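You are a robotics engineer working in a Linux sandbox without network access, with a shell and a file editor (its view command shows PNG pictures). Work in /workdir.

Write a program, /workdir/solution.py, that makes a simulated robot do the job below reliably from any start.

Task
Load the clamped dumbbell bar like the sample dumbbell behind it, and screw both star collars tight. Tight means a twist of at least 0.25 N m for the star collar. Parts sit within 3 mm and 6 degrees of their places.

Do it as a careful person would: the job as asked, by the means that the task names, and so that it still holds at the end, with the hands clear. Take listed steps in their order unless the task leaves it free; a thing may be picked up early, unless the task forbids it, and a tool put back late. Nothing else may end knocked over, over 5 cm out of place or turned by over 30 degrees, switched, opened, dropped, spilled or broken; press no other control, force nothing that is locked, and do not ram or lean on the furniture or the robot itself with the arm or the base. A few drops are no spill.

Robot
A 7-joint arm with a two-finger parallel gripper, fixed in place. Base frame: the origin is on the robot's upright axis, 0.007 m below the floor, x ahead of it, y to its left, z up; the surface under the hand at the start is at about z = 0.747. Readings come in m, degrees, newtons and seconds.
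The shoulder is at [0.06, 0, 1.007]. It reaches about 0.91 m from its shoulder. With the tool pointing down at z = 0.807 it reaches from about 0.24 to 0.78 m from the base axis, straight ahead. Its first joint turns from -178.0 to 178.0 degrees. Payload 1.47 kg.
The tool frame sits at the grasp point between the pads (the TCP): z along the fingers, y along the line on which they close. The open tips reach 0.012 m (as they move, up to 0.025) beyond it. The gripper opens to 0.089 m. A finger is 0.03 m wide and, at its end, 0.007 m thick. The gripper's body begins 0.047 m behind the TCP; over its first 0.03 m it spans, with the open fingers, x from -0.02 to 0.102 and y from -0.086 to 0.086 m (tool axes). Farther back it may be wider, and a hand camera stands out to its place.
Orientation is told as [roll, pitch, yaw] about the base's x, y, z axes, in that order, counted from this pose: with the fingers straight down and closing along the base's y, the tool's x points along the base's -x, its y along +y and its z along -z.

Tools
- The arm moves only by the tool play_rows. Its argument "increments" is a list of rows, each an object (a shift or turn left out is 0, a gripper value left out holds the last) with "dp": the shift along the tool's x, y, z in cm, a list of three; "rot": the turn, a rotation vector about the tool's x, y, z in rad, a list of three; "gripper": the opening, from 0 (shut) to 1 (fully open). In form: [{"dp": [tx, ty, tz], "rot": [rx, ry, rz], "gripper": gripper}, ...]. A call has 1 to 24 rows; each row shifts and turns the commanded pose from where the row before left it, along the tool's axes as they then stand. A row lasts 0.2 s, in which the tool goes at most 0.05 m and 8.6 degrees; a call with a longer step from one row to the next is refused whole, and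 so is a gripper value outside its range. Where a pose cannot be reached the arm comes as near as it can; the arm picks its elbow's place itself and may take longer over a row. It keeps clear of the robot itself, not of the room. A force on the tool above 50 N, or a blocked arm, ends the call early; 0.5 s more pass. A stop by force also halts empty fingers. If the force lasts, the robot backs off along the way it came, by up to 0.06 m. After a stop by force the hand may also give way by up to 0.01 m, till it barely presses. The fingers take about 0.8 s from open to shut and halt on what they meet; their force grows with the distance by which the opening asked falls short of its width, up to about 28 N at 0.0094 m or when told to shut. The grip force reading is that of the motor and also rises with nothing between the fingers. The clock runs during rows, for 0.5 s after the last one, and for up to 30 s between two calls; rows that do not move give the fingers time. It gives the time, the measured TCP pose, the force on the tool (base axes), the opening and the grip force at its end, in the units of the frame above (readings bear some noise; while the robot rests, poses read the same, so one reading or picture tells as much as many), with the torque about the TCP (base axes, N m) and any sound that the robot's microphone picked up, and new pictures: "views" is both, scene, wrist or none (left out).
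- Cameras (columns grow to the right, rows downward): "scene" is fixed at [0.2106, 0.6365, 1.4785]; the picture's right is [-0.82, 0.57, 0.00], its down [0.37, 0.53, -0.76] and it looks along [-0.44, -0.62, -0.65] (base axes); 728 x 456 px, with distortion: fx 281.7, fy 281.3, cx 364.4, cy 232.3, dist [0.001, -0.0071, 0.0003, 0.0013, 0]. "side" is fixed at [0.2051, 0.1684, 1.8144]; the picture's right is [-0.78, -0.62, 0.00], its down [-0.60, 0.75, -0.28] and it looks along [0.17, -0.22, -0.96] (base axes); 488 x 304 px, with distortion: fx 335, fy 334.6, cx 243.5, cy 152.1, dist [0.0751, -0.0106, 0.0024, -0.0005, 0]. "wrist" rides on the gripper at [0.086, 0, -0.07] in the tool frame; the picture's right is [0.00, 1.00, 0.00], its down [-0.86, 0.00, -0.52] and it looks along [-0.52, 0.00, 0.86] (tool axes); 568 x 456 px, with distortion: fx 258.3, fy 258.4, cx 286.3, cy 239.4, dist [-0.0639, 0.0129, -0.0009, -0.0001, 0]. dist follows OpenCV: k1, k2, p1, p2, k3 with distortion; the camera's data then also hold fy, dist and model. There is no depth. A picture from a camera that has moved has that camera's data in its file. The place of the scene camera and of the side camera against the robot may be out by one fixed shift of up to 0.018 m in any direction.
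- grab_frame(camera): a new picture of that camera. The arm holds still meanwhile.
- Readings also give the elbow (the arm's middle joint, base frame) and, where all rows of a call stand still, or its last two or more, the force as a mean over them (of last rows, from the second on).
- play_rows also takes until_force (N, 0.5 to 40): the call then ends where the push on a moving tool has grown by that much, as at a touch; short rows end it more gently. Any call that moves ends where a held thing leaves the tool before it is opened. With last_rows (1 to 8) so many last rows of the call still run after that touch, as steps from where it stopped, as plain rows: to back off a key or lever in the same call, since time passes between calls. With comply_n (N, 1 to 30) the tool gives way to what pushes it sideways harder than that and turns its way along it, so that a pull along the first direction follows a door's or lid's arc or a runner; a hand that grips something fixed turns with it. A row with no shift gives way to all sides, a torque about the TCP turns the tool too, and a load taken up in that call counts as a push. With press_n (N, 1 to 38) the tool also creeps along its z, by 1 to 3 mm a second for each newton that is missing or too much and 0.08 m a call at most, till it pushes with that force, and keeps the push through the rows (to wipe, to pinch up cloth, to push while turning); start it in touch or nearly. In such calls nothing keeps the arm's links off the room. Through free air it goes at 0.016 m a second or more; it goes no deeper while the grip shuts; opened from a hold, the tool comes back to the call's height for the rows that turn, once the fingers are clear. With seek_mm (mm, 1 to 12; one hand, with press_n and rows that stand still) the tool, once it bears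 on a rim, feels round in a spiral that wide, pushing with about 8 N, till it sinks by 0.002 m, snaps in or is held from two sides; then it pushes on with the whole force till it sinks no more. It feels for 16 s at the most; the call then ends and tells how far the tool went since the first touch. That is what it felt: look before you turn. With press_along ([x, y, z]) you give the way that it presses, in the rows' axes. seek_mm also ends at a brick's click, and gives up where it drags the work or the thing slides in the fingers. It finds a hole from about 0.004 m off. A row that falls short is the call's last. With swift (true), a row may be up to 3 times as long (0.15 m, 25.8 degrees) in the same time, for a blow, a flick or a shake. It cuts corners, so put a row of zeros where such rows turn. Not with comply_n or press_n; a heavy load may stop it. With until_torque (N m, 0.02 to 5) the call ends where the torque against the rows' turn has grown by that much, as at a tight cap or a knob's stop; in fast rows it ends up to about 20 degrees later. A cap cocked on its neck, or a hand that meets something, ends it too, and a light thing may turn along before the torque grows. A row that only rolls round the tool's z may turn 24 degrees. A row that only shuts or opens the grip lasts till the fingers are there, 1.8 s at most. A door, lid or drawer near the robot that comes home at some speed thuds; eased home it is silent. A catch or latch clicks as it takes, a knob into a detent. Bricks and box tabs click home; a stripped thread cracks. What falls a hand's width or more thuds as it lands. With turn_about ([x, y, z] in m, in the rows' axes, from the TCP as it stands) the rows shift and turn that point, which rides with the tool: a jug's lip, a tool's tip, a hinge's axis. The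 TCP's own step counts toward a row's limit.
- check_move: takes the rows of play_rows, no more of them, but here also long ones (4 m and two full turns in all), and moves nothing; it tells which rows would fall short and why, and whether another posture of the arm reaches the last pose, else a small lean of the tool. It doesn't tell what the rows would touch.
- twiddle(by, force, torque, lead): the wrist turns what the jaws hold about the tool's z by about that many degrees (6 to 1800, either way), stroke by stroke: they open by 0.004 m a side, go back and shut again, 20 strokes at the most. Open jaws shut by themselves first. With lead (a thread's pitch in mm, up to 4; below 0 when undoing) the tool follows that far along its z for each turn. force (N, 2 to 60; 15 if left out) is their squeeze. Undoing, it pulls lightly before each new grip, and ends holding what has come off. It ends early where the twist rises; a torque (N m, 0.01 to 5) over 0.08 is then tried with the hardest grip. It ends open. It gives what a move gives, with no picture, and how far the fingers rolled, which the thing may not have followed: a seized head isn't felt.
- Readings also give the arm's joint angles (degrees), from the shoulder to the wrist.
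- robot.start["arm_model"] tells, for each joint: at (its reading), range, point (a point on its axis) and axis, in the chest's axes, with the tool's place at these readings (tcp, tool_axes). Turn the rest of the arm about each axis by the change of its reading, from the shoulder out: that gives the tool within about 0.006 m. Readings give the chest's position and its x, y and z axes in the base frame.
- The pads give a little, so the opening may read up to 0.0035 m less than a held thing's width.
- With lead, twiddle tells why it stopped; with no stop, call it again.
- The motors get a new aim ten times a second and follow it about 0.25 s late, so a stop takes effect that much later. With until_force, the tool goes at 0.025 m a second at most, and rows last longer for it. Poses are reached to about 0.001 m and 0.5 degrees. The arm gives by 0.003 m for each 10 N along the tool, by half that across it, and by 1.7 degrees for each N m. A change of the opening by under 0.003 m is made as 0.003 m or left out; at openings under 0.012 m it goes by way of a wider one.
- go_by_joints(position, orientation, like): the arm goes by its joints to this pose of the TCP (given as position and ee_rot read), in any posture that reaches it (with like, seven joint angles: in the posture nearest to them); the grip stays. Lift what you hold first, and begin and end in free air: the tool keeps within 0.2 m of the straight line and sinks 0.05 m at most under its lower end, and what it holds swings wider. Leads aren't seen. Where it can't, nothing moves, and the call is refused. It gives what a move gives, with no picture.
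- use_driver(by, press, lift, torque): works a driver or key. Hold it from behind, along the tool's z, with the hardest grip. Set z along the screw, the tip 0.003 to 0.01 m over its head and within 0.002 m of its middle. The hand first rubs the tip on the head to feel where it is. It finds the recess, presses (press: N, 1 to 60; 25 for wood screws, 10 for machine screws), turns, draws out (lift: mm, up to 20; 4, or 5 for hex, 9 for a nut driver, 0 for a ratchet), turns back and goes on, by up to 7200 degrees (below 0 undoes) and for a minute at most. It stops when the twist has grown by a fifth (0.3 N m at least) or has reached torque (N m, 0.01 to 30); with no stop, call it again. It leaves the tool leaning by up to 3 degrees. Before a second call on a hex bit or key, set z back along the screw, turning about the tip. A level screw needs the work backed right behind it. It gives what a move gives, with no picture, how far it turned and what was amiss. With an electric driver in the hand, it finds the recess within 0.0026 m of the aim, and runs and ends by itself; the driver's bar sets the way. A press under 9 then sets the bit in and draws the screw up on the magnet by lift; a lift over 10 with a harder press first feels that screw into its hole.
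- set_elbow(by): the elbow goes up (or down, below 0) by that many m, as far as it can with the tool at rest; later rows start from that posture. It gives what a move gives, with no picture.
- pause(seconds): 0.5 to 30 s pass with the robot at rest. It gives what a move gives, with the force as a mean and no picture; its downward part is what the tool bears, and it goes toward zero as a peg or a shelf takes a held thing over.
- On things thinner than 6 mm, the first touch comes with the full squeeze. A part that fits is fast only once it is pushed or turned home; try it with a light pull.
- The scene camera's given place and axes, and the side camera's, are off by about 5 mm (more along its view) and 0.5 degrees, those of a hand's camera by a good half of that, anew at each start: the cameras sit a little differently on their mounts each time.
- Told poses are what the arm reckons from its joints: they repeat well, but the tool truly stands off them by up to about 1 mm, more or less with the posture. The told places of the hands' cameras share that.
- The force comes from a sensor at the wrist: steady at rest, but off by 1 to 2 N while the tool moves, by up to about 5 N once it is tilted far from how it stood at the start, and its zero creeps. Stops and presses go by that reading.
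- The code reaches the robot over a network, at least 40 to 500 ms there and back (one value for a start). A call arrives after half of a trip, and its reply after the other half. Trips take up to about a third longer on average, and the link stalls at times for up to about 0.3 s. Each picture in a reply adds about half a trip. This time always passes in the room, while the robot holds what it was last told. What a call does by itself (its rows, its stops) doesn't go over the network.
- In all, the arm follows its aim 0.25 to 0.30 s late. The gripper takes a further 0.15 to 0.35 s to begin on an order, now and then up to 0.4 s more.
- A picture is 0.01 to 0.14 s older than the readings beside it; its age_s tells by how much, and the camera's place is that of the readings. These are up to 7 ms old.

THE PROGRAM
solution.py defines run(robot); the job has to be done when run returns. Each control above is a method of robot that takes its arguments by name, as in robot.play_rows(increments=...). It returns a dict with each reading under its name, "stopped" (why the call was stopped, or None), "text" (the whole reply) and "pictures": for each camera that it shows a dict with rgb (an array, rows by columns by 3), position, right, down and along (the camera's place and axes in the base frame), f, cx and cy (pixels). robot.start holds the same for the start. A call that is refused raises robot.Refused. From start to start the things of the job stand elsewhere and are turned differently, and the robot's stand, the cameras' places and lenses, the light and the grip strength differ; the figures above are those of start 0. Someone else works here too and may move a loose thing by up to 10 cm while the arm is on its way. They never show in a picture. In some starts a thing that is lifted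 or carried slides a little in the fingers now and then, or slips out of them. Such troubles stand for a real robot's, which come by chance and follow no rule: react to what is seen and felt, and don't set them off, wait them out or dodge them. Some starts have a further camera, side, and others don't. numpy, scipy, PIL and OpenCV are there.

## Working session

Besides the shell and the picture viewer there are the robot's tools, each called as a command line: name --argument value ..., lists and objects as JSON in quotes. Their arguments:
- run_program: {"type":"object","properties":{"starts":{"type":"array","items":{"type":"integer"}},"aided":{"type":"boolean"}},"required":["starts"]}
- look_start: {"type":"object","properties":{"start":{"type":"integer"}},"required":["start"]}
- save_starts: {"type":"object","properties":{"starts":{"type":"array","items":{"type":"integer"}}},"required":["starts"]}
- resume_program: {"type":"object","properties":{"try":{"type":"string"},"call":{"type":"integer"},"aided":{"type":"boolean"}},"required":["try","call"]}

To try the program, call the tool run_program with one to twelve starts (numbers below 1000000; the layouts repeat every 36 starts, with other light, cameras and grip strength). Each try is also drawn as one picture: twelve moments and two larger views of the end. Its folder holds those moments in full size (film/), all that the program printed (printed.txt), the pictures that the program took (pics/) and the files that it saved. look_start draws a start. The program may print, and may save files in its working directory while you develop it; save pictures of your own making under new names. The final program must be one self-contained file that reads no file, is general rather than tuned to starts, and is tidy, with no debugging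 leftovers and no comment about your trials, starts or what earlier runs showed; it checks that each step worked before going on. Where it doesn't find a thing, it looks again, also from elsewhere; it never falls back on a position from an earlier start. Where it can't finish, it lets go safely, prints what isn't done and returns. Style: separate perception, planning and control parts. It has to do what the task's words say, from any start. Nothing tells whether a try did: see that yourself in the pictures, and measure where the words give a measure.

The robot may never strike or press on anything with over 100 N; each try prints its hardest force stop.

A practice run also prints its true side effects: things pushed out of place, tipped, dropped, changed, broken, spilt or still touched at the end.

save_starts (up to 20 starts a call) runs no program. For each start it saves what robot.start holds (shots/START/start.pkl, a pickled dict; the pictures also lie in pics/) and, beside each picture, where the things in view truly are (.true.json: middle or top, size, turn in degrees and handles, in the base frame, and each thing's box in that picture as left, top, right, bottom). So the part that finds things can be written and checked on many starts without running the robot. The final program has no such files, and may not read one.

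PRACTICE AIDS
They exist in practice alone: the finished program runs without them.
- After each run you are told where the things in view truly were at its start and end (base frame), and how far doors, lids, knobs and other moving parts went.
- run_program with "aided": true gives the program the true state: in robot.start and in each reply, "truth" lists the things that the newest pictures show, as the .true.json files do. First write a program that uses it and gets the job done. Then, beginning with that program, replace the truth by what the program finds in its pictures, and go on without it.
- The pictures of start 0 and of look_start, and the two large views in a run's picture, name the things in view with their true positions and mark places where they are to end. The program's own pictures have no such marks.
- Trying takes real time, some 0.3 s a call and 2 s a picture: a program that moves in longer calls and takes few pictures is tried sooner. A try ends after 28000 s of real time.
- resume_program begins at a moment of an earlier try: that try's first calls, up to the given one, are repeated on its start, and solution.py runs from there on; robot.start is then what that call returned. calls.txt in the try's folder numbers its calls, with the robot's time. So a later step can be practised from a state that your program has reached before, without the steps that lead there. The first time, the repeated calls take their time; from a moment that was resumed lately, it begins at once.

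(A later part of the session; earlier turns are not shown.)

```bash
cd /workdir && ls -la . src dev runs 2>/dev/null | head -100 && cat dev/build.sh && cat src/a_head.py
```

```text
.:
total 64
drwxr-xr-x  9 agent agent  4096 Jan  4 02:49 .
drwxr-xr-x 22 root  root   4096 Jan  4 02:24 ..
drwxr-xr-x  2 agent agent  4096 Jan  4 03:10 dev
drwxr-xr-x  2 agent agent  4096 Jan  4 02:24 pics
drwxr-xr-x 15 agent agent  4096 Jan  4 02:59 runs
drwxr-xr-x 38 agent agent  4096 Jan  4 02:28 shots
-rw-r--r--  1 agent agent 22197 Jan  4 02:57 solution.py
drwxr-xr-x  2 agent agent  4096 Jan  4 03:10 src
drwxr-xr-x  3 agent agent  4096 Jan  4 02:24 start0
drwxr-xr-x  2 agent agent  4096 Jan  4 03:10 tmp

dev:
total 152
drwxr-xr-x 2 agent agent  4096 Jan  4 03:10 .
drwxr-xr-x 9 agent agent  4096 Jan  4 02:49 ..
-rw-r--r-- 1 agent agent    45 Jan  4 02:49 build.sh
-rw-r--r-- 1 agent agent   866 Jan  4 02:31 cam.py
-rw-r--r-- 1 agent agent  1567 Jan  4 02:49 clamps.json
-rw-r--r-- 1 agent agent   877 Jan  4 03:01 draw.py
-rw-r--r-- 1 agent agent   728 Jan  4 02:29 e1.py
-rw-r--r-- 1 agent agent  1724 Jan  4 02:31 e2.py
-rw-r--r-- 1 agent agent  1767 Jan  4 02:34 e3.py
-rw-r--r-- 1 agent agent  1376 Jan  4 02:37 e4.py
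-rw-r--r-- 1 agent agent   944 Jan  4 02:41 e5.py
-rw-r--r-- 1 agent agent  1005 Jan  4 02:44 e6.py
-rw-r--r-- 1 agent agent  2245 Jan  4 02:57 e7.py
-rw-r--r-- 1 agent agent  1063 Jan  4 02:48 kin.py
-rw-r--r-- 1 agent agent 12082 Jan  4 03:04 layouts.pkl
-rw-r--r-- 1 agent agent  2917 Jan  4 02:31 lib0.py
-rw-r--r-- 1 agent agent  1614 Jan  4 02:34 lib1.py
-rw-r--r-- 1 agent agent   938 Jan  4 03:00 show.py
-rw-r--r-- 1 agent agent 44116 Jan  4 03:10 sol.py
-rw-r--r-- 1 agent agent  2370 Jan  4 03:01 t1.py
-rw-r--r-- 1 agent agent  1481 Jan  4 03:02 t2.py
-rw-r--r-- 1 agent agent   958 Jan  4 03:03 t3.py
-rw-r--r-- 1 agent agent  3486 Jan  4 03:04 t4.py
-rw-r--r-- 1 agent agent  1521 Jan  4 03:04 t5.py
-rw-r--r-- 1 agent agent   831 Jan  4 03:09 t6.py
-rw-r--r-- 1 agent agent  1780 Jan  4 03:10 t7.py

runs:
total 60
drwxr-xr-x 15 agent agent 4096 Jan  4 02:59 .
drwxr-xr-x  9 agent agent 4096 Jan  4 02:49 ..
drwxr-xr-x  3 agent agent 4096 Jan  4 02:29 003_start23
drwxr-xr-x  4 agent agent 4096 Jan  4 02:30 004_start23
drwxr-xr-x  4 agent agent 4096 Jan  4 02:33 005_start23
drwxr-xr-x  4 agent agent 4096 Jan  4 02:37 006_start23
drwxr-xr-x  4 agent agent 4096 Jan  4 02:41 007_start23
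drwxr-xr-x  4 agent agent 4096 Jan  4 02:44 008_start23
drwxr-xr-x  3 agent agent 4096 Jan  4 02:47 009_start23
drwxr-xr-x  4 agent agent 4096 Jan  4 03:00 010_start37
drwxr-xr-x  4 agent agent 4096 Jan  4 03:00 010_start39
drwxr-xr-x  4 agent agent 4096 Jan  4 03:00 010_start42
drwxr-xr-x  4 agent agent 4096 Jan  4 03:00 010_start44
drwxr-xr-x  4 agent agent 4096 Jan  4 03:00 010_start48
drwxr-xr-x  4 agent agent 4096 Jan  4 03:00 010_start56

src:
total 64
drwxr-xr-x 2 agent agent  4096 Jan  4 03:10 .
drwxr-xr-x 9 agent agent  4096 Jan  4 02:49 ..
-rw-r--r-- 1 agent agent  5874 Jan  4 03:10 a_head.py
-rw-r--r-- 1 agent agent  7130 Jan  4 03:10 b_percept.py
-rw-r--r-- 1 agent agent 12780 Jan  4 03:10 c_fit.py
-rw-r--r-- 1 agent agent  5823 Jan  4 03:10 m_plan.py
-rw-r--r-- 1 agent agent  9501 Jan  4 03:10 n_plan.py
-rw-r--r-- 1 agent agent  3008 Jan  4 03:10 p_arm.py
cd /workdir; cat src/[a-y]_*.py > dev/sol.py
"""Load the clamped dumbbell bar like the sample and screw both star collars tight.

Lengths are in m, forces in N, torques in N m and angles in degrees, all in the base frame.
"""
from collections import namedtuple
from contextlib import suppress
from dataclasses import dataclass, field
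from functools import lru_cache
from itertools import groupby, product

import cv2
import numpy as np
from scipy.ndimage import map_coordinates
from scipy.optimize import least_squares
from scipy.spatial import ConvexHull
from scipy.spatial.transform import Rotation

# ======================================================================================
# Shapes of the things and of the hand
# ======================================================================================

# stand: height of the middle over the table while in the holder.
# reach: distance of the TCP from the middle while the part is held.
Part = namedtuple("Part", "name radius thickness stand weight reach")
RED = Part("red", 0.047, 0.011, 0.0555, 4.9, 0.045)
BLUE = Part("blue", 0.036, 0.009, 0.045, 2.45, 0.042)
YELLOW = Part("yellow", 0.028, 0.008, 0.037, 1.2, 0.0415)
COLLAR = Part("collar", 0.028, 0.018, 0.036, 1.2, 0.0065)
PLATES = (RED, BLUE, YELLOW)

SLOTS = (np.arange(6) - 2.5) * 0.044
HOLDER_HALF = (0.132, 0.0455)
HOLDER_BOARD = 0.008
HOLDER_WALLS = 0.028

BAR_HEIGHT = 0.095
BAR_RADIUS = 0.0125
BAR_SHOULDER = 0.070
BAR_TIP = 0.144
THREAD_START = 0.136
THREAD_PITCH = 0.006
CLAMP_FOOT = (0.055, 0.050, 0.008)
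CLAMP_HEAD = (0.024, 0.031, 0.120)
CLAMP_NECK = 0.072
CLAMP_BEVEL = 0.002
BAR_SECTIONS = ((0.026, 0.062, 0.0145), (0.062, BAR_SHOULDER, 0.022), (BAR_SHOULDER, BAR_TIP, BAR_RADIUS))

ROUGH_TABLE_Z = 0.742

CAMERA_IN_TOOL = np.array([0.0855, -0.001, -0.0707])
CAMERA_PITCH = 31.1
SIGHT_ABOVE_MIDDLE = 8
FULL_OPENING = 0.0888
# Half width, inner and outer distance from the pad, least and greatest distance from the tip.
FINGER_SECTIONS = ((0.015, 0.0, 0.007, 0.0, 0.038), (0.008, 0.0, 0.014, 0.010, 0.038),
                   (0.018, 0.003, 0.026, 0.038, 0.055), (0.018, 0.003, 0.042, 0.052, 0.085))
PALM = ((-0.02, 0.02), (-0.05, 0.05), (-0.077, -0.047))
HOUSING = ((-0.04, 0.04), (-0.065, 0.065), (-0.16, -0.077))
CAMERA_BOX = ((0.02, 0.11), (-0.04, 0.04), (-0.11, -0.06))

FINGER_HALF_WIDTH = FINGER_SECTIONS[0][0]

CARRY_HEIGHT = 0.16
STAND_OFF = 0.006
STRADDLE_OPENING = 0.033
COLLAR_OPENING = 0.064
COLLAR_OFFSET = 0.008
LOBE_ANGLE = 60
LOOK_LEANS = (0, 8, -8, 16, -16, 24, -24, 32)
WORK_LEANS = (0, 6, -6, 12, -12, 18, -18, 24, -24, 30, -30, 36, -36)

UP = np.array([0.0, 0.0, 1.0])
TOOL_AT_ZERO = np.diag([-1.0, 1.0, -1.0])


class Trouble(Exception):
    """A step did not work."""


def unit(vector):
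    vector = np.asarray(vector, float)
    return vector / np.linalg.norm(vector, axis=-1, keepdims=True)


def turn(axis, degrees):
    return Rotation.from_rotvec(unit(axis) * np.radians(degrees)).as_matrix()


def heading(degrees):
    return np.array([np.cos(np.radians(degrees)), np.sin(np.radians(degrees)), 0.0])


def yaw_of(vector):
    return float(np.degrees(np.arctan2(vector[1], vector[0])))


def tip_reach(width):
    """How far the finger tips stand beyond the TCP at this opening."""
    return np.sqrt(0.055 ** 2 - (width / 2 - 0.009) ** 2) - 0.030


def finger_blocks(width):
    """The x, y and z ranges, in the tool's axes, of the blades, ribs and links of both fingers."""
    pad, tip = width / 2, tip_reach(width)
    return [((-half, half), (side * (pad + inner), side * (pad + outer)), (tip - root, tip - end))
            for side in (-1, 1) for half, inner, outer, end, root in FINGER_SECTIONS]


def box(xs, ys, zs):
    return np.array(list(product(xs, ys, zs)), float)


def block(half_x, half_y, bottom, top, bevel=0.0):
    """Corners of an upright block with bevelled edges."""
    sizes = np.array([half_x, half_y, (top - bottom) / 2]) - bevel * (1 - np.eye(3))
    return np.vstack([box(*np.outer(size, (-1, 1))) for size in sizes]) + (top + bottom) / 2 * UP


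def ring(x, radius, height, angles):
    """Points on a circle round an axis along x; the angles count from the top."""
    angles = np.radians(angles)
    return np.c_[np.full(len(angles), x), radius * np.sin(angles), height + radius * np.cos(angles)]


def disc(x0, x1, radius, height, bevel=0.001):
    """Corners of a cylinder with bevelled edges that lies along x."""
    x0, x1 = sorted((x0, x1))
    return np.vstack([ring(x, r, height, np.arange(0, 360, 7.5)) for x, r in
                      ((x0, radius - bevel), (x0 + bevel, radius), (x1 - bevel, radius), (x1, radius - bevel))])


class Pose(namedtuple("Pose", "position axes")):
    """Where the TCP is, and the tool's axes as columns."""

    def moved(self, shift):
        return Pose(self.position + shift, self.axes)

    def swung(self, pivot, axis, degrees):
        rotation = turn(axis, degrees)
        return Pose(pivot + rotation @ (self.position - pivot), rotation @ self.axes)

    def at_height(self, z):
        return self.moved((z - self.position[2]) * UP)

    def world(self, points):
        return self.position + np.asarray(points, float) @ self.axes.T

    def local(self, points):
        return (np.asarray(points, float) - self.position) @ self.axes


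@dataclass
class Place:
    """Where a thing stands on the table; its own x runs along its length."""
    origin: np.ndarray
    yaw: float

    @property
    def along(self):
        return heading(self.yaw)

    @property
    def axes(self):
        return np.column_stack([self.along, heading(self.yaw + 90), UP])

    def world(self, points):
        return self.origin + np.asarray(points, float) @ self.axes.T

    def local(self, points):
        return (np.asarray(points, float) - self.origin) @ self.axes

    def shifted(self, change):
        return Place(self.origin + change[:3], self.yaw + np.degrees(change[3]))
```

```bash
cd /workdir && cat src/b_percept.py
```

```text
# ======================================================================================
# Perception
# ======================================================================================

def ramp(values, low, high):
    return np.clip((values - low) / (high - low), 0, 1)


def hull(pixels):
    """Indices of the corners of the outline round these pixels."""
    return cv2.convexHull(pixels.astype(np.float32), returnPoints=False).ravel()


def paint(image, pixels, value):
    outline = np.clip(pixels[hull(pixels)], -4000, 4000)
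    cv2.fillConvexPoly(image, np.round(outline * 16).astype(np.int32), value, shift=4)


def sample(image, pixels):
    return map_coordinates(image, [pixels[..., 1], pixels[..., 0]], order=1, cval=0.0)


@dataclass
class Calibration:
    """What has been learnt about the wrist camera: its error on the mount and its colour cast."""
    mount: np.ndarray = field(default_factory=lambda: np.zeros(6))
    table_colour: np.ndarray = field(default_factory=lambda: np.ones(3))


class View:
    """An undistorted wrist picture with its camera's pose and a 0..1 map for each colour."""

    def __init__(self, picture, width, calibration):
        self.calibration = calibration
        self.focal = np.array([picture["f"], picture.get("fy", picture["f"])])
        self.middle = np.array([picture["cx"], picture["cy"]])
        matrix = np.vstack([np.c_[np.diag(self.focal), self.middle], [0, 0, 1]])
        self.rgb = cv2.undistort(np.asarray(picture["rgb"], np.float32), matrix,
                                 np.asarray(picture.get("dist", np.zeros(5)), float))
        self.told_position = np.asarray(picture["position"], float)
        self.told_axes = np.column_stack([picture["right"], picture["down"], picture["along"]])
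        self.clear = self._clear_of_hand(width)
        self.sort_colours()

    def _clear_of_hand(self, width):
        sin, cos = np.sin(np.radians(CAMERA_PITCH)), np.cos(np.radians(CAMERA_PITCH))
        camera_axes = np.array([[0, 1, 0], [-cos, 0, -sin], [-sin, 0, cos]]).T
        solids = [box(*ranges) for ranges in finger_blocks(width)] + [box((-0.02, 0.03), (-0.06, 0.06), (-0.047,))]
        clear = np.zeros(self.rgb.shape[:2], np.float32)
        clear[3:-3, 3:-3] = 1
        for solid in solids:
            seen = (solid - CAMERA_IN_TOOL) @ camera_axes
            paint(clear, self.middle + self.focal * seen[:, :2] / seen[:, 2:], 0)
        return cv2.erode(clear, np.ones((9, 9), np.uint8))

    def sort_colours(self):
        """Split the picture by hue, with the table counted as grey."""
        r, g, b = cv2.split(cv2.GaussianBlur(self.rgb, (0, 0), 0.7) / self.calibration.table_colour.astype(np.float32))
        total = r + g + b + 25
        redness, yellowness, warmth = (r - g) / total, (g - b) / total, (r - b) / total
        self.tint = {"red": redness - 0.7 * np.maximum(yellowness, 0), "yellow": yellowness,
                     "blue": -warmth, "wood": warmth}
        red = ramp(self.tint["red"], 0.15, 0.25)
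        yellow = ramp(yellowness, 0.14, 0.2) * ramp(yellowness - 0.6 * redness, 0.0, 0.05)
        blue = ramp(-warmth, 0.09, 0.17)
        plate = np.minimum(red + yellow + blue, 1)
        wood = ramp(warmth, 0.06, 0.11) * (1 - plate)
        self.colour = {"red": red, "yellow": yellow, "blue": blue, "plate": plate, "wood": wood, "any": plate + wood}

    def pose(self, mount=None):
        mount = self.calibration.mount if mount is None else mount
        return (self.told_position + self.told_axes @ mount[:3],
                self.told_axes @ Rotation.from_rotvec(mount[3:]).as_matrix())

    def project(self, points, mount=None):
        position, axes = self.pose(mount)
        seen = (points - position) @ axes
        return self.middle + self.focal * seen[..., :2] / np.maximum(seen[..., 2:], 1e-3)

    def ray(self, pixels):
        return np.c_[(pixels - self.middle) / self.focal, np.ones(len(pixels))] @ self.pose()[1].T


class Search:
    """Slides and turns a pattern of coloured points over a square patch of the table."""

    def __init__(self, views, middle, half, cell):
        self.views, self.cell, self.table_z = views, cell, middle[2]
        self.margin = int(0.18 / cell)
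        steps = np.arange(-int(half / cell) - self.margin, int(half / cell) + self.margin + 1) * cell
        self.x, self.y = np.meshgrid(middle[0] + steps, middle[1] + steps, indexing="ij")
        self.size = len(steps) - 2 * self.margin
        self.layers = {}

    def _layer(self, colour, level):
        if (colour, level) not in self.layers:
            points = np.dstack([self.x, self.y, np.full_like(self.x, self.table_z + level * self.cell)])
            votes, seen = 0.0, 0.0
            for view in self.views:
                pixels = view.project(points).astype(np.float32)
                clear = cv2.remap(view.clear, pixels, None, cv2.INTER_LINEAR)
                votes = votes + clear * cv2.remap(view.colour[colour], pixels, None, cv2.INTER_LINEAR)
                seen = seen + clear
            self.layers[colour, level] = (votes + 0.003) / (seen + 0.01)
        return self.layers[colour, level]

    def share(self, colour, points, yaw):
        """For each cell, the share of the points that show this colour if the thing stands there."""
        cells = np.round(Place(np.zeros(3), yaw).world(points) / self.cell).astype(int)
        total = np.zeros((self.size, self.size), np.float32)
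        for i, j, level in cells + (self.margin, self.margin, 0):
            total += self._layer(colour, level)[i:i + self.size, j:j + self.size]
        return total / len(cells)

    def best(self, pattern, yaws, count=1, apart=0.12):
        """The best places, with their scores; pattern(search, yaw) scores all cells."""
        scores = np.array([pattern(self, yaw) for yaw in yaws])
        top, which = scores.max(0), scores.argmax(0)
        inner = slice(self.margin, -self.margin)
        x, y = self.x[inner, inner], self.y[inner, inner]
        found = []
        for _ in range(count):
            cell = np.unravel_index(top.argmax(), top.shape)
            found.append((float(top[cell]), Place(np.array([x[cell], y[cell], self.table_z]), yaws[which[cell]])))
            top[np.hypot(x - x[cell], y - y[cell]) < apart] = -np.inf
        return found


def rim_of_rectangle(half_x, half_y, height, count=5):
    steps = np.linspace(-1, 1, count)
    return np.vstack([box(steps * half_x, (-half_y, half_y), (height,)),
                      box((-half_x, half_x), steps[1:-1] * half_y, (height,))])


def clamp_pattern(search, yaw):
    foot_x, foot_y, foot_z = CLAMP_FOOT
    head_x, head_y, head_z = CLAMP_HEAD
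    bar = box((-0.055, -0.045, -0.035, 0.035, 0.045, 0.055), (-0.007, 0.007), (BAR_HEIGHT,))
    return (0.6 * search.share("blue", rim_of_rectangle(foot_x - 0.004, foot_y - 0.004, foot_z), yaw)
            + 0.4 * search.share("blue", rim_of_rectangle(head_x - 0.005, head_y - 0.005, head_z, 4), yaw)
            - 0.7 * search.share("blue", rim_of_rectangle(foot_x + 0.008, foot_y + 0.008, foot_z), yaw)
            - 0.3 * search.share("blue", bar, yaw))
```

```bash
cd /workdir && cat src/c_fit.py
```

```text
def upper_rim(part, x, height):
    return ring(x, part.radius - 0.005, height, np.linspace(-80, 80, 7))


def holder_pattern(search, yaw):
    half_x, half_y = HOLDER_HALF
    plates = [np.max([search.share(plate.name, upper_rim(plate, x, plate.stand), yaw) for plate in PLATES], axis=0)
              for x in SLOTS]
    board = box(np.linspace(0.006 - half_x, half_x - 0.006, 13), np.linspace(0.006 - half_y, half_y - 0.006, 3),
                (HOLDER_BOARD,))
    around = rim_of_rectangle(half_x + 0.008, half_y + 0.008, HOLDER_BOARD, 9)
    return (0.3 * np.mean(plates, axis=0) + 0.4 * search.share("wood", board, yaw)
            + 0.5 * search.share("any", board, yaw) - 0.5 * search.share("any", around, yaw)
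            - 0.5 * search.share("wood", around, yaw))


def sample_pattern(search, yaw):
    ends = [search.share("plate", np.vstack([upper_rim(BLUE, side * (BAR_SHOULDER + depth), RED.radius)
                                             for depth in (0.004, 0.012)]), yaw) for side in (-1, 1)]
    handle = box(np.linspace(-0.06, 0.06, 9), (-0.02, 0.02), (RED.radius, 1.8 * RED.radius))
    around = box((-0.1, -0.08, -0.06, 0.06, 0.08, 0.1), (-0.04, 0, 0.04), (HOLDER_BOARD,))
    return np.minimum(*ends) - search.share("any", handle, yaw) - search.share("wood", around, yaw)


# A convex piece of a thing. With no colour it only hides others; below floor its outline is hidden.
Solid = namedtuple("Solid", "corners colour floor", defaults=(None, -np.inf))


def part_solid(part, x, height, floor=-np.inf):
    corners = disc(x - part.thickness / 2, x + part.thickness / 2, part.radius, height)
    return Solid(corners, part.name if part in PLATES else None, floor)


def bar_solids(height, loads):
    solids = []
    for side, load in loads.items():
        solids += [Solid(disc(side * start, side * end, radius, height)) for start, end, radius in BAR_SECTIONS]
        for part, outer in zip(load, BAR_SHOULDER + np.cumsum([part.thickness for part in load])):
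            solids.append(part_solid(part, side * (outer - part.thickness / 2), height))
    return solids


@dataclass
class Sample:
    """loads holds, for the ends -1 and 1, the parts from the inside out."""
    place: Place
    loads: dict = field(default_factory=lambda: {-1: [], 1: []})

    def solids(self):
        return bar_solids(RED.radius, self.loads)

    def trim(self):
        return []

    def outline(self):
        return np.vstack([solid.corners for solid in self.solids()])


class Clamp(Sample):
    def solids(self):
        return [Solid(block(*CLAMP_FOOT[:2], 0, CLAMP_FOOT[2], CLAMP_BEVEL), "blue"),
                Solid(block(*CLAMP_HEAD[:2], CLAMP_NECK, CLAMP_HEAD[2], CLAMP_BEVEL), "blue", BAR_HEIGHT),
                Solid(block(*CLAMP_HEAD[:2], CLAMP_FOOT[2], CLAMP_NECK)),
                *bar_solids(BAR_HEIGHT, self.loads)]


@dataclass
class Holder:
    """parts holds the part in each slot, or None."""
    place: Place
    parts: list = field(default_factory=lambda: [None] * len(SLOTS))

    def solids(self):
        return [Solid(block(*HOLDER_HALF, 0.002, HOLDER_BOARD), "wood"),
                *(part_solid(part, x, part.stand, HOLDER_WALLS) for x, part in zip(SLOTS, self.parts) if part)]

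    def trim(self):
        """Solids that the hand must avoid but that show no clear outline."""
        return [Solid(block(*HOLDER_HALF, 0, 0.014))]

    def outline(self):
        parts = [solid.corners for solid in self.solids()[1:]]
        return np.vstack([rim_of_rectangle(*HOLDER_HALF, 0.005, 25), *parts])

    def middle(self, slot):
        return self.place.world((SLOTS[slot], 0, self.parts[slot].stand))


# Points of a thing's outline in its own axes, their normals in the picture, and where the picture shows them.
Edges = namedtuple("Edges", "view thing points normals pixels found")


def outline_points(corners, pixels):
    """Evenly spaced points round a solid's outline, with their outward normals in the picture."""
    first = hull(pixels)
    second = np.roll(first, -1)
    sides = pixels[second] - pixels[first]
    ends = np.r_[0, np.cumsum(np.linalg.norm(sides, axis=1))]
    side, share = np.divmod(np.interp(np.arange(0, min(ends[-1], 3000), 3), ends, np.arange(len(ends))), 1)
    side = side.astype(int)
    normals = unit(sides[side] @ [[0, -1], [1, 0]])
    normals *= np.sign(np.sum(normals * (pixels[first[side]] - pixels.mean(0)), axis=1, keepdims=True))
    return corners[first[side]] + share[:, None] * (corners[second] - corners[first])[side], normals


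def find_step(image, pixels, normals, span):
    """Along each normal, how far off the steepest fall of the image lies, and whether there is one."""
    offsets = np.arange(-span - 1, span + 1.01, 0.5)
    lines = pixels[:, None] + offsets[:, None] * normals[:, None]
    profile = np.mean([sample(image, lines + aside * normals[:, None, ::-1] * (1, -1)) for aside in (-1, 0, 1)], 0)
    fall = profile[:, :-4] - profile[:, 4:]
    best = np.argmax(fall * (1 - 0.4 * (offsets[2:-2] / span) ** 2), axis=1).clip(1, fall.shape[1] - 2)
    before, peak, after = (fall[np.arange(len(best)), best + k] for k in (-1, 0, 1))
    nudge = (after - before) / np.maximum(2 * (2 * peak - before - after), 1e-6)
    return offsets[best + 2] + 0.5 * nudge.clip(-1, 1), (peak > 0.035) & (np.abs(nudge) <= 1.5)


def find_edges(view, things, span):
    """Look within span pixels of each outline that should be in sight for the edge of its colour."""
    camera, axes = view.pose()
    pieces = []
    for thing in things:
        for solid in thing.solids():
            world = thing.place.world(solid.corners)
            if ((world - camera) @ axes[:, 2]).min() > 0.02:
                is_flat = np.ptp(solid.corners[:, 2]) < 0.012
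                pieces.append((is_flat + np.linalg.norm(world.mean(0) - camera), thing, solid, view.project(world)))
    pieces.sort(key=lambda piece: -piece[0])
    owner = np.zeros(view.clear.shape, np.uint8)
    for number, piece in enumerate(pieces, 1):
        paint(owner, piece[3], number)
    colours = np.array(["table"] + [str(piece[2].colour) for piece in pieces])

    def owner_at(at):
        return map_coordinates(owner, at[:, ::-1].T, order=0)

    for number, (_, thing, solid, corner_pixels) in enumerate(pieces, 1):
        if solid.colour is None:
            continue
        points, normals = outline_points(solid.corners, corner_pixels)
        pixels = view.project(thing.place.world(points))
        shown = (points[:, 2] > solid.floor) & (owner_at(pixels - 2 * normals) == number)
        for beyond in (-3, 2, 4):
            shown &= sample(view.clear, pixels + beyond * normals) > 0.99
        shown &= ~np.isin(colours[owner_at(pixels + 3 * normals)], (solid.colour, "None"))
        if shown.any():
            offsets, found = find_step(view.tint[solid.colour], pixels[shown], normals[shown], span)
            yield Edges(view, thing, points[shown], normals[shown], pixels[shown] + offsets[:, None] * normals[shown],
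                        found)


def misfit(edges, place, mount):
    return np.sum((edges.pixels - edges.view.project(place.world(edges.points), mount)) * edges.normals, axis=1)


def fit(views, things, others=(), calibrate=False):
    """Shift and turn the things till their outlines lie on the pictures' edges.

    With calibrate the table's height and the camera's error on its mount are fitted too.
    Returns, for each thing, the share of its outline that the pictures bear out.
    """
    calibration = views[0].calibration
    scales = np.r_[np.tile((0.02, 0.02, 0.2), len(things)), (0.02, *[0.003] * 3, *[0.006] * 3) * calibrate]
    for span in (8, 5, 3, 3):
        edges = [(index, piece) for view in views for piece in find_edges(view, [*things, *others], span)
                 for index, thing in enumerate(things) if piece.thing is thing]

        def apply(values):
            moves, common = np.split(np.r_[values * scales, np.zeros(7)], [3 * len(things)])
            return ([thing.place.shifted(np.array([x, y, common[0], yaw]))
                     for thing, (x, y, yaw) in zip(things, moves.reshape(-1, 3))], calibration.mount + common[1:7])

        def residuals(values):
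            places, mount = apply(values)
            priors = [0.1 * values, mount / scales[-6:]] if calibrate else [0.1 * values]
            return np.concatenate([misfit(piece, places[index], mount)[piece.found] for index, piece in edges] + priors)

        places, calibration.mount = apply(least_squares(residuals, np.zeros(len(scales)), loss="cauchy",
                                                        f_scale=span / 6, max_nfev=15).x)
        for thing, place in zip(things, places):
            thing.place = place
    borne_out = [[[False]] for _ in things]
    for index, piece in edges:
        borne_out[index].append(piece.found & (np.abs(misfit(piece, places[index], calibration.mount)) < 1.5))
    return [float(np.mean(np.concatenate(flags))) for flags in borne_out]


def table_colour(views, middle):
    """The colour cast, from the commonest colour round this point of the table."""
    steps = np.linspace(-0.2, 0.2, 30)
    colours = []
    for view in views:
        pixels = view.project(middle + box(steps, steps, (0,)))
        pixels = pixels[sample(view.clear, pixels) > 0.99].astype(int)
        colours.append(view.rgb[pixels[:, 1], pixels[:, 0]] + 1)
    colours = np.vstack(colours)
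    return np.median(colours / colours.mean(1, keepdims=True), axis=0)


def seen_share(views, colour, points):
    """The share of these points that show the colour, as far as they are in sight."""
    shown = sum(np.sum(sample(view.colour[colour] * view.clear, view.project(points)), -1) for view in views)
    return shown / (0.01 + sum(np.sum(sample(view.clear, view.project(points)), -1) for view in views))


def read_slots(views, place):
    """The part that stands in each slot of a holder."""
    parts = []
    for x in SLOTS:
        shares = {plate: seen_share(views, plate.name, place.world(upper_rim(plate, x, plate.stand)))
                  for plate in PLATES}
        shares[COLLAR] = 0.8 - 0.8 * seen_share(views, "any", place.world(upper_rim(COLLAR, x, COLLAR.stand)))
        best = max(shares, key=shares.get)
        parts.append(best if shares[best] > 0.45 else None)
    return parts


def read_load(view, place, side):
    """The plates on one end of the sample, seen edge on; None where the widths don't add up."""
    step = 0.0005
    xs = side * np.arange(BAR_SHOULDER - 0.012, BAR_TIP, step)
    camera = place.local(view.pose()[0])
    facing = np.degrees(np.arctan2(camera[1], camera[2] - RED.radius)) + np.linspace(-35, 35, 9)
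    shares = np.array([seen_share([view], plate.name, place.world([ring(x, plate.radius, RED.radius, facing)
                                                                   for x in xs])) for plate in PLATES])
    load = []
    for index, run in groupby(np.where(shares.max(0) > 0.3, shares.argmax(0), -1)):
        length = step * len(list(run))
        if index >= 0 and length > 0.003:
            count = length / PLATES[index].thickness
            if abs(count - round(count)) > 0.33:
                return None
            load += [PLATES[index]] * round(count)
    return load or None


def held_middle(view, tool, plate, expected):
    """The middle of the held plate in the tool's axes, from the two rays that graze its rim, or None."""
    camera = tool.local(view.pose()[0]) * (1, 0, 1)
    back = camera - expected
    corner = np.degrees(np.arccos(plate.radius / np.linalg.norm(back)))
    spokes = np.array([turn((0, side, 0), corner) @ unit(back) for side in (-1, 1)])
    pixels = view.project(tool.world(expected + plate.radius * spokes))
    normals = unit(pixels - pixels.mean(0))
    offsets, found = find_step(view.tint[plate.name], pixels, normals, 30)
    rays = unit(view.ray(pixels + offsets[:, None] * normals) @ tool.axes * (1, 0, 1))
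    middle = camera + unit(rays.sum(0)) * 2 * plate.radius / np.linalg.norm(rays[0] - rays[1])
    return middle if found.all() and np.linalg.norm(middle - expected) < 0.025 else None


@dataclass
class Scene:
    clamp: Clamp
    sample: Sample
    holders: list

    @property
    def things(self):
        return [self.clamp, self.sample, *self.holders]

    def besides(self, thing):
        return [other for other in self.things if other is not thing]

    def on_bar(self, side, distance):
        return self.clamp.place.world((side * distance, 0, BAR_HEIGHT))

    def inward(self, side):
        return -side * self.clamp.place.along

    def stack_face(self, side):
        """How far from the bar's middle the next part will bear."""
        return BAR_SHOULDER + sum(part.thickness for part in self.clamp.loads[side])
```

```bash
cd /workdir && cat src/m_plan.py src/n_plan.py
```

```text
# ======================================================================================
# Planning
# ======================================================================================

def upright(camera_yaw):
    """Tool axes with the fingers straight down and the camera's side toward this heading."""
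    return np.column_stack([heading(camera_yaw), heading(camera_yaw - 90), -UP])


def wrap(degrees):
    return (degrees + 180) % 360 - 180


def first_or_best(options, rate):
    """The first option that rates 1 or more, or else the one that rates best, with its rating."""
    rated = []
    for option in options:
        rated.append((rate(option), option))
        if rated[-1][0] >= 1:
            break
    return max(rated, key=lambda entry: entry[0])


class Reach:
    """Tells which poses the arm takes at ease: elbow up and bent, wrist far from flipping over."""
    HOME = (0, 0, 0, 100, 0, 80, 0)
    MOVING = [0, 1, 3, 4, 5, 6]

    def __init__(self, start):
        model, chest = start["arm_model"], np.asarray(start["chest position"])
        self.zero = np.radians(model["at"])
        self.points = np.asarray(model["point"]) + chest
        self.axes = np.asarray(model["axis"])
        self.tool = Pose(np.asarray(model["tcp"]) + chest, np.asarray(model["tool_axes"]).T)
        self.shoulder = self.points[0]

    def bearing(self, point):
        return yaw_of(point - self.shoulder)

    def outward(self, point):
        return heading(self.bearing(point))

    def posture(self, point):
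        return [self.bearing(point), *self.HOME[1:]]

    def _forward(self, angles):
        rotation, shift, axes, points = np.eye(3), np.zeros(3), [], []
        steps = Rotation.from_rotvec(self.axes * (angles - self.zero)[:, None]).as_matrix()
        for axis, point, step in zip(self.axes, self.points, steps):
            axes.append(rotation @ axis)
            points.append(rotation @ point + shift)
            shift = shift + rotation @ (point - step @ point)
            rotation = rotation @ step
        tool = Pose(rotation @ self.tool.position + shift, rotation @ self.tool.axes)
        return tool, np.hstack([np.cross(axes, tool.position - np.array(points)), axes]).T

    def joints(self, pose):
        """Joint angles for the pose, or None where it is out of reach."""
        angles = np.radians(self.posture(pose.position))
        angles[6] = np.radians(wrap(self.bearing(pose.position) - yaw_of(pose.axes[:, 1]) - 90))
        for _ in range(30):
            tool, jacobian = self._forward(angles)
            error = np.r_[pose.position - tool.position, Rotation.from_matrix(pose.axes @ tool.axes.T).as_rotvec()]
            if np.abs(error).max() < 1e-3:
                return np.degrees(angles)
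            jacobian = jacobian[:, self.MOVING]
            change = jacobian.T @ np.linalg.solve(jacobian @ jacobian.T + 1e-4 * np.eye(6), error)
            angles[self.MOVING] += change * min(1, 0.3 / np.abs(change).max())
        return None

    def ease(self, *poses):
        """Degrees to spare at the tightest joint of the worst pose; below 0 is too tight."""
        spare = []
        for pose in poses:
            angles = self.joints(pose)
            if angles is None:
                return -90.0
            spare += [angles[3] - 38, 172 - angles[3], 80 - abs(angles[4]), angles[5] - 12, 165 - abs(angles[6])]
        return min(spare)

    def viewpoint(self, target, distance, camera_yaw, tilt, lean_axis=None):
        """A pose that shows the target above the fingers, leaning as far as the reach calls for."""
        axes = turn(heading(camera_yaw - 90), tilt) @ upright(camera_yaw)
        sight = turn((0, 1, 0), SIGHT_ABOVE_MIDDLE - CAMERA_PITCH) @ UP
        pose = Pose(target - axes @ (CAMERA_IN_TOOL + distance * sight), axes)
        lean_axis = heading(self.bearing(target) - 90) if lean_axis is None else lean_axis
        return first_or_best((pose.swung(target, lean_axis, lean) for lean in LOOK_LEANS),
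                             lambda leaning: self.ease(leaning) / 10)[1]

    def arc(self, start, end):
        """Poses from start to end that go round the shoulder and don't wind the wrist past its stop."""
        def polar(pose):
            bearing = self.bearing(pose.position)
            lean = Rotation.align_vectors([pose.axes[:, 2]], [-UP])[0]
            twist = wrap(yaw_of(lean.inv().apply(pose.axes[:, 0].copy())) - bearing)
            return np.r_[bearing, np.hypot(*(pose.position - self.shoulder)[:2]), pose.position[2], twist,
                         turn(UP, -bearing) @ lean.as_rotvec()]

        def pose_at(bearing, radius, height, twist, *lean):
            axes = turn(UP, bearing) @ Rotation.from_rotvec(lean).as_matrix() @ upright(twist)
            return Pose(self.shoulder + radius * heading(bearing), axes).at_height(height)

        ends = polar(start), polar(end)
        fine = [pose_at(*values) for values in np.linspace(*ends, 13)]
        count = int(np.ceil(12 * max(rows_between(a, b) for a, b in zip(fine, fine[1:])) + 1e-6))
        return [pose_at(*values) for values in np.linspace(*ends, count + 1)[1:]]


def rows_between(start, end, step=0.04, degrees=8.0):
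    angle = np.degrees(Rotation.from_matrix(start.axes.T @ end.axes).magnitude())
    return max(np.linalg.norm(end.position - start.position) / step, angle / degrees)


def line(start, end, step=0.03):
    """Poses on the straight way from start to end, one for each row."""
    count = int(np.ceil(rows_between(start, end, step) + 1e-6))
    twist = Rotation.from_matrix(start.axes.T @ end.axes).as_rotvec()
    return [Pose(start.position + share * (end.position - start.position),
                 start.axes @ Rotation.from_rotvec(share * twist).as_matrix())
            for share in np.arange(1, count + 1) / count]


@lru_cache(maxsize=None)
def hand_points(width):
    """Points on the hand's surface at this opening, in the tool's axes."""
    points = []
    for ranges in [*finger_blocks(width), PALM, HOUSING, CAMERA_BOX]:
        grids = [np.linspace(low, high, int(abs(high - low) / 0.011) + 2) for low, high in ranges]
        points += [box(*grids[:axis], ranges[axis], *grids[axis + 1:]) for axis in range(3)]
    return np.unique(np.vstack(points), axis=0)


class Obstacles:
    """Measures how far points keep from the table and from the things on it."""
    FAR = 0.02

    def __init__(self, things):
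        self.table_z = things[0].place.origin[2]
        self.solids = []
        for thing in things:
            for solid in thing.solids() + thing.trim():
                corners = thing.place.world(solid.corners)
                faces = np.unique(ConvexHull(corners).equations.round(6), axis=0)
                self.solids.append((corners.min(0) - self.FAR, corners.max(0) + self.FAR, faces))

    def gap(self, points):
        gap = min(self.FAR, points[:, 2].min() - self.table_z)
        points = points[points[:, 2] < self.table_z + CARRY_HEIGHT]
        for low, high, faces in self.solids:
            near = points[np.all((points > low) & (points < high), axis=1)]
            if len(near):
                gap = min(gap, (near @ faces[:, :3].T + faces[:, 3]).max(1).min())
        return gap


@dataclass
class Grip:
    """A part in the hand: plates by their faces, collars by their rim. middle is in the tool's axes."""
    part: Part
    middle: np.ndarray

    @property
    def by_rim(self):
        return self.part is COLLAR

    @property
    def opening(self):
        return COLLAR_OPENING if self.by_rim else self.part.thickness + 0.010

    def pose(self, middle, axes):
        return Pose(middle - axes @ self.middle, axes)

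    def points(self):
        corners = part_solid(self.part, 0, 0).corners
        return np.vstack([hand_points(self.opening), self.middle + (corners if self.by_rim else corners[:, [1, 0, 2]])])


def attitudes(axis, across, leans=WORK_LEANS):
    """Tool axes that come at a level axis from above, with the jaws closing across it or along it."""
    return [turn(axis, lean) @ upright(yaw_of(axis) + flip + (0 if across else 90))
            for lean in leans for flip in (0, 180)]


# The turning of a collar: the hand's axes when upright, the grip, and the lean at the two ends of a stroke.
Stroke = namedtuple("Stroke", "axes grip first last")


class Planner:
    """Chooses poses that the arm reaches at ease and that keep the hand clear of the things."""
    AMPLE_GAP = 0.008
    AMPLE_EASE = 8

    def __init__(self, reach, scene):
        self.reach, self.scene = reach, scene

    def hover(self, pose, points):
        """The pose drawn back along the fingers till the points pass over everything."""
        rise = self.scene.clamp.place.origin[2] + CARRY_HEIGHT - pose.world(points)[:, 2].min()
        return pose.moved(max(rise, 0) * pose.axes[:, 2] / pose.axes[2, 2])

    def _rate(self, pose, points, obstacles):
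        """1 or more where the way from the hover to the pose is roomy, below 0 where it is barred."""
        hover = self.hover(pose, points)
        ease = self.reach.ease(pose, hover) / self.AMPLE_EASE
        if ease < 0:
            return ease
        way = np.vstack([step.world(points) for step in line(hover, pose, 0.012)])
        return min(ease, obstacles.gap(way) / self.AMPLE_GAP)

    def _choose(self, poses, points, things, what):
        obstacles = Obstacles(things)
        rating, pose = first_or_best(poses, lambda pose: self._rate(pose, points, obstacles))
        if rating < 0:
            raise Trouble(f"there is no room to {what}")
        return pose

    def _without(self, holder, slot):
        rest = [None if index == slot else part for index, part in enumerate(holder.parts)]
        return [*self.scene.besides(holder), Holder(holder.place, rest)]

    def _corridor(self, side, part):
        """Points round the room that a part needs on its way onto the bar."""
        distances = np.arange(BAR_TIP + STAND_OFF + part.thickness, self.scene.stack_face(side) - 0.002, -0.004)
        return self.scene.clamp.place.world(np.vstack(
            [ring(side * distance, radius, BAR_HEIGHT, np.arange(0, 360, 10))
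             for distance in distances for radius in (part.radius, part.radius / 2)]))

    def source(self, grip, side):
        """The holder and slot to take the part from, and the pose that grips it."""
        end = self.scene.on_bar(side, BAR_TIP)
        for holder in sorted(self.scene.holders, key=lambda holder: np.linalg.norm(holder.place.origin - end)):
            for slot in np.argsort(np.abs(SLOTS), kind="stable"):
                if holder.parts[slot] is grip.part:
                    poses = [grip.pose(holder.middle(slot), axes) for axes in attitudes(holder.place.along, grip.by_rim)]
                    with suppress(Trouble):
                        return holder, slot, self._choose(poses, grip.points(), self._without(holder, slot), "grip")
        raise Trouble(f"no {grip.part.name} part stands within reach")

    def offer(self, grip, side):
        """The tool's axes for bringing a plate to the bar's tip."""
        middle = self.scene.on_bar(side, BAR_TIP + STAND_OFF + grip.part.thickness / 2)
        poses = [grip.pose(middle, axes) for axes in attitudes(self.scene.inward(side), False)]
        return self._choose(poses, grip.points(), self.scene.besides(self.scene.clamp), "put a plate on the bar").axes

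    def straddle(self, side, face):
        """The pose with a finger on each side of the bar, just touching a face this far out."""
        middle = self.scene.on_bar(side, face + FINGER_HALF_WIDTH)
        poses = [Pose(middle - 0.013 * axes[:, 2], axes) for axes in attitudes(self.scene.inward(side), True)]
        return self._choose(poses, hand_points(STRADDLE_OPENING), self.scene.besides(self.scene.clamp), "push")

    def stroke(self, side):
        """The widest swing round the bar that the arm and the things nearby leave for turning the collar."""
        obstacles, inward = Obstacles(self.scene.besides(self.scene.clamp)), self.scene.inward(side)
        ends = [self.scene.on_bar(side, face + COLLAR.thickness / 2)
                for face in (BAR_TIP + STAND_OFF, self.scene.stack_face(side))]
        strokes = []
        for camera_side in (1, -1):
            axes = upright(yaw_of(camera_side * inward))
            grip = Grip(COLLAR, np.array([camera_side * COLLAR_OFFSET, 0, COLLAR.reach]))

            def is_free(lean):
                poses = [grip.pose(end, turn(inward, lean) @ axes) for end in ends]
                return (self.reach.ease(*poses) >= 0
                        and obstacles.gap(np.vstack([pose.world(grip.points()) for pose in poses])) > 0.004)

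            for free, leans in groupby(range(-48, 49, 2), is_free):
                leans = list(leans)
                spare = max(leans[-1] - leans[0] - LOBE_ANGLE, 0) / 2
                if free:
                    strokes.append(Stroke(axes, grip, leans[0] + spare, leans[-1] - spare))
        strokes = [stroke for stroke in strokes if stroke.last - stroke.first >= 10]
        if not strokes:
            raise Trouble("there is no room to turn the collar")
        return max(strokes, key=lambda stroke: stroke.last - stroke.first)

    def room(self, side, part):
        """A loose thing that is in the part's way onto the bar and the least shift that cures it, or None."""
        corridor = self._corridor(side, part)
        for thing in self.scene.besides(self.scene.clamp):
            own = Obstacles([thing])
            if own.gap(corridor) > 0.004:
                continue
            others = Obstacles(self.scene.besides(thing))
            outline = thing.place.world(thing.outline())
            spacing = min(others.gap(outline), 0.003)
            home = self.reach.bearing(thing.place.origin) + 180
            for distance in np.arange(0.008, 0.1, 0.002):
                for swing in sorted(range(-165, 181, 15), key=abs):
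                    shift = distance * heading(home + swing)
                    if own.gap(corridor - shift) > 0.009 and others.gap(outline + shift) >= spacing:
                        return thing, shift
            raise Trouble("there is no room round the bar")
        return None

    def handle(self, thing):
        """The pose and opening with which to take hold of the sample by its grip or of a holder by a part in it."""
        along = thing.place.along
        if thing is self.scene.sample:
            middle = thing.place.world((0, 0, RED.radius))
            poses = [Pose(middle - 0.013 * axes[:, 2], axes) for axes in attitudes(along, True)]
            return self._choose(poses, hand_points(0.04), self.scene.besides(thing), "move the sample"), 0.04
        for part in (COLLAR, YELLOW, BLUE):
            for slot in np.flatnonzero([standing is part for standing in thing.parts]):
                middle, opening = thing.middle(slot), 2 * part.radius + 0.008
                poses = [Pose(middle - 0.010 * axes[:, 2], axes).swung(middle, axes[:, 1], nod)
                         for axes in attitudes(along, True) for nod in (10, 16)]
                with suppress(Trouble):
                    return self._choose(poses, hand_points(opening), self._without(thing, slot), "grip"), opening
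        raise Trouble("there is no room to move a holder")
```

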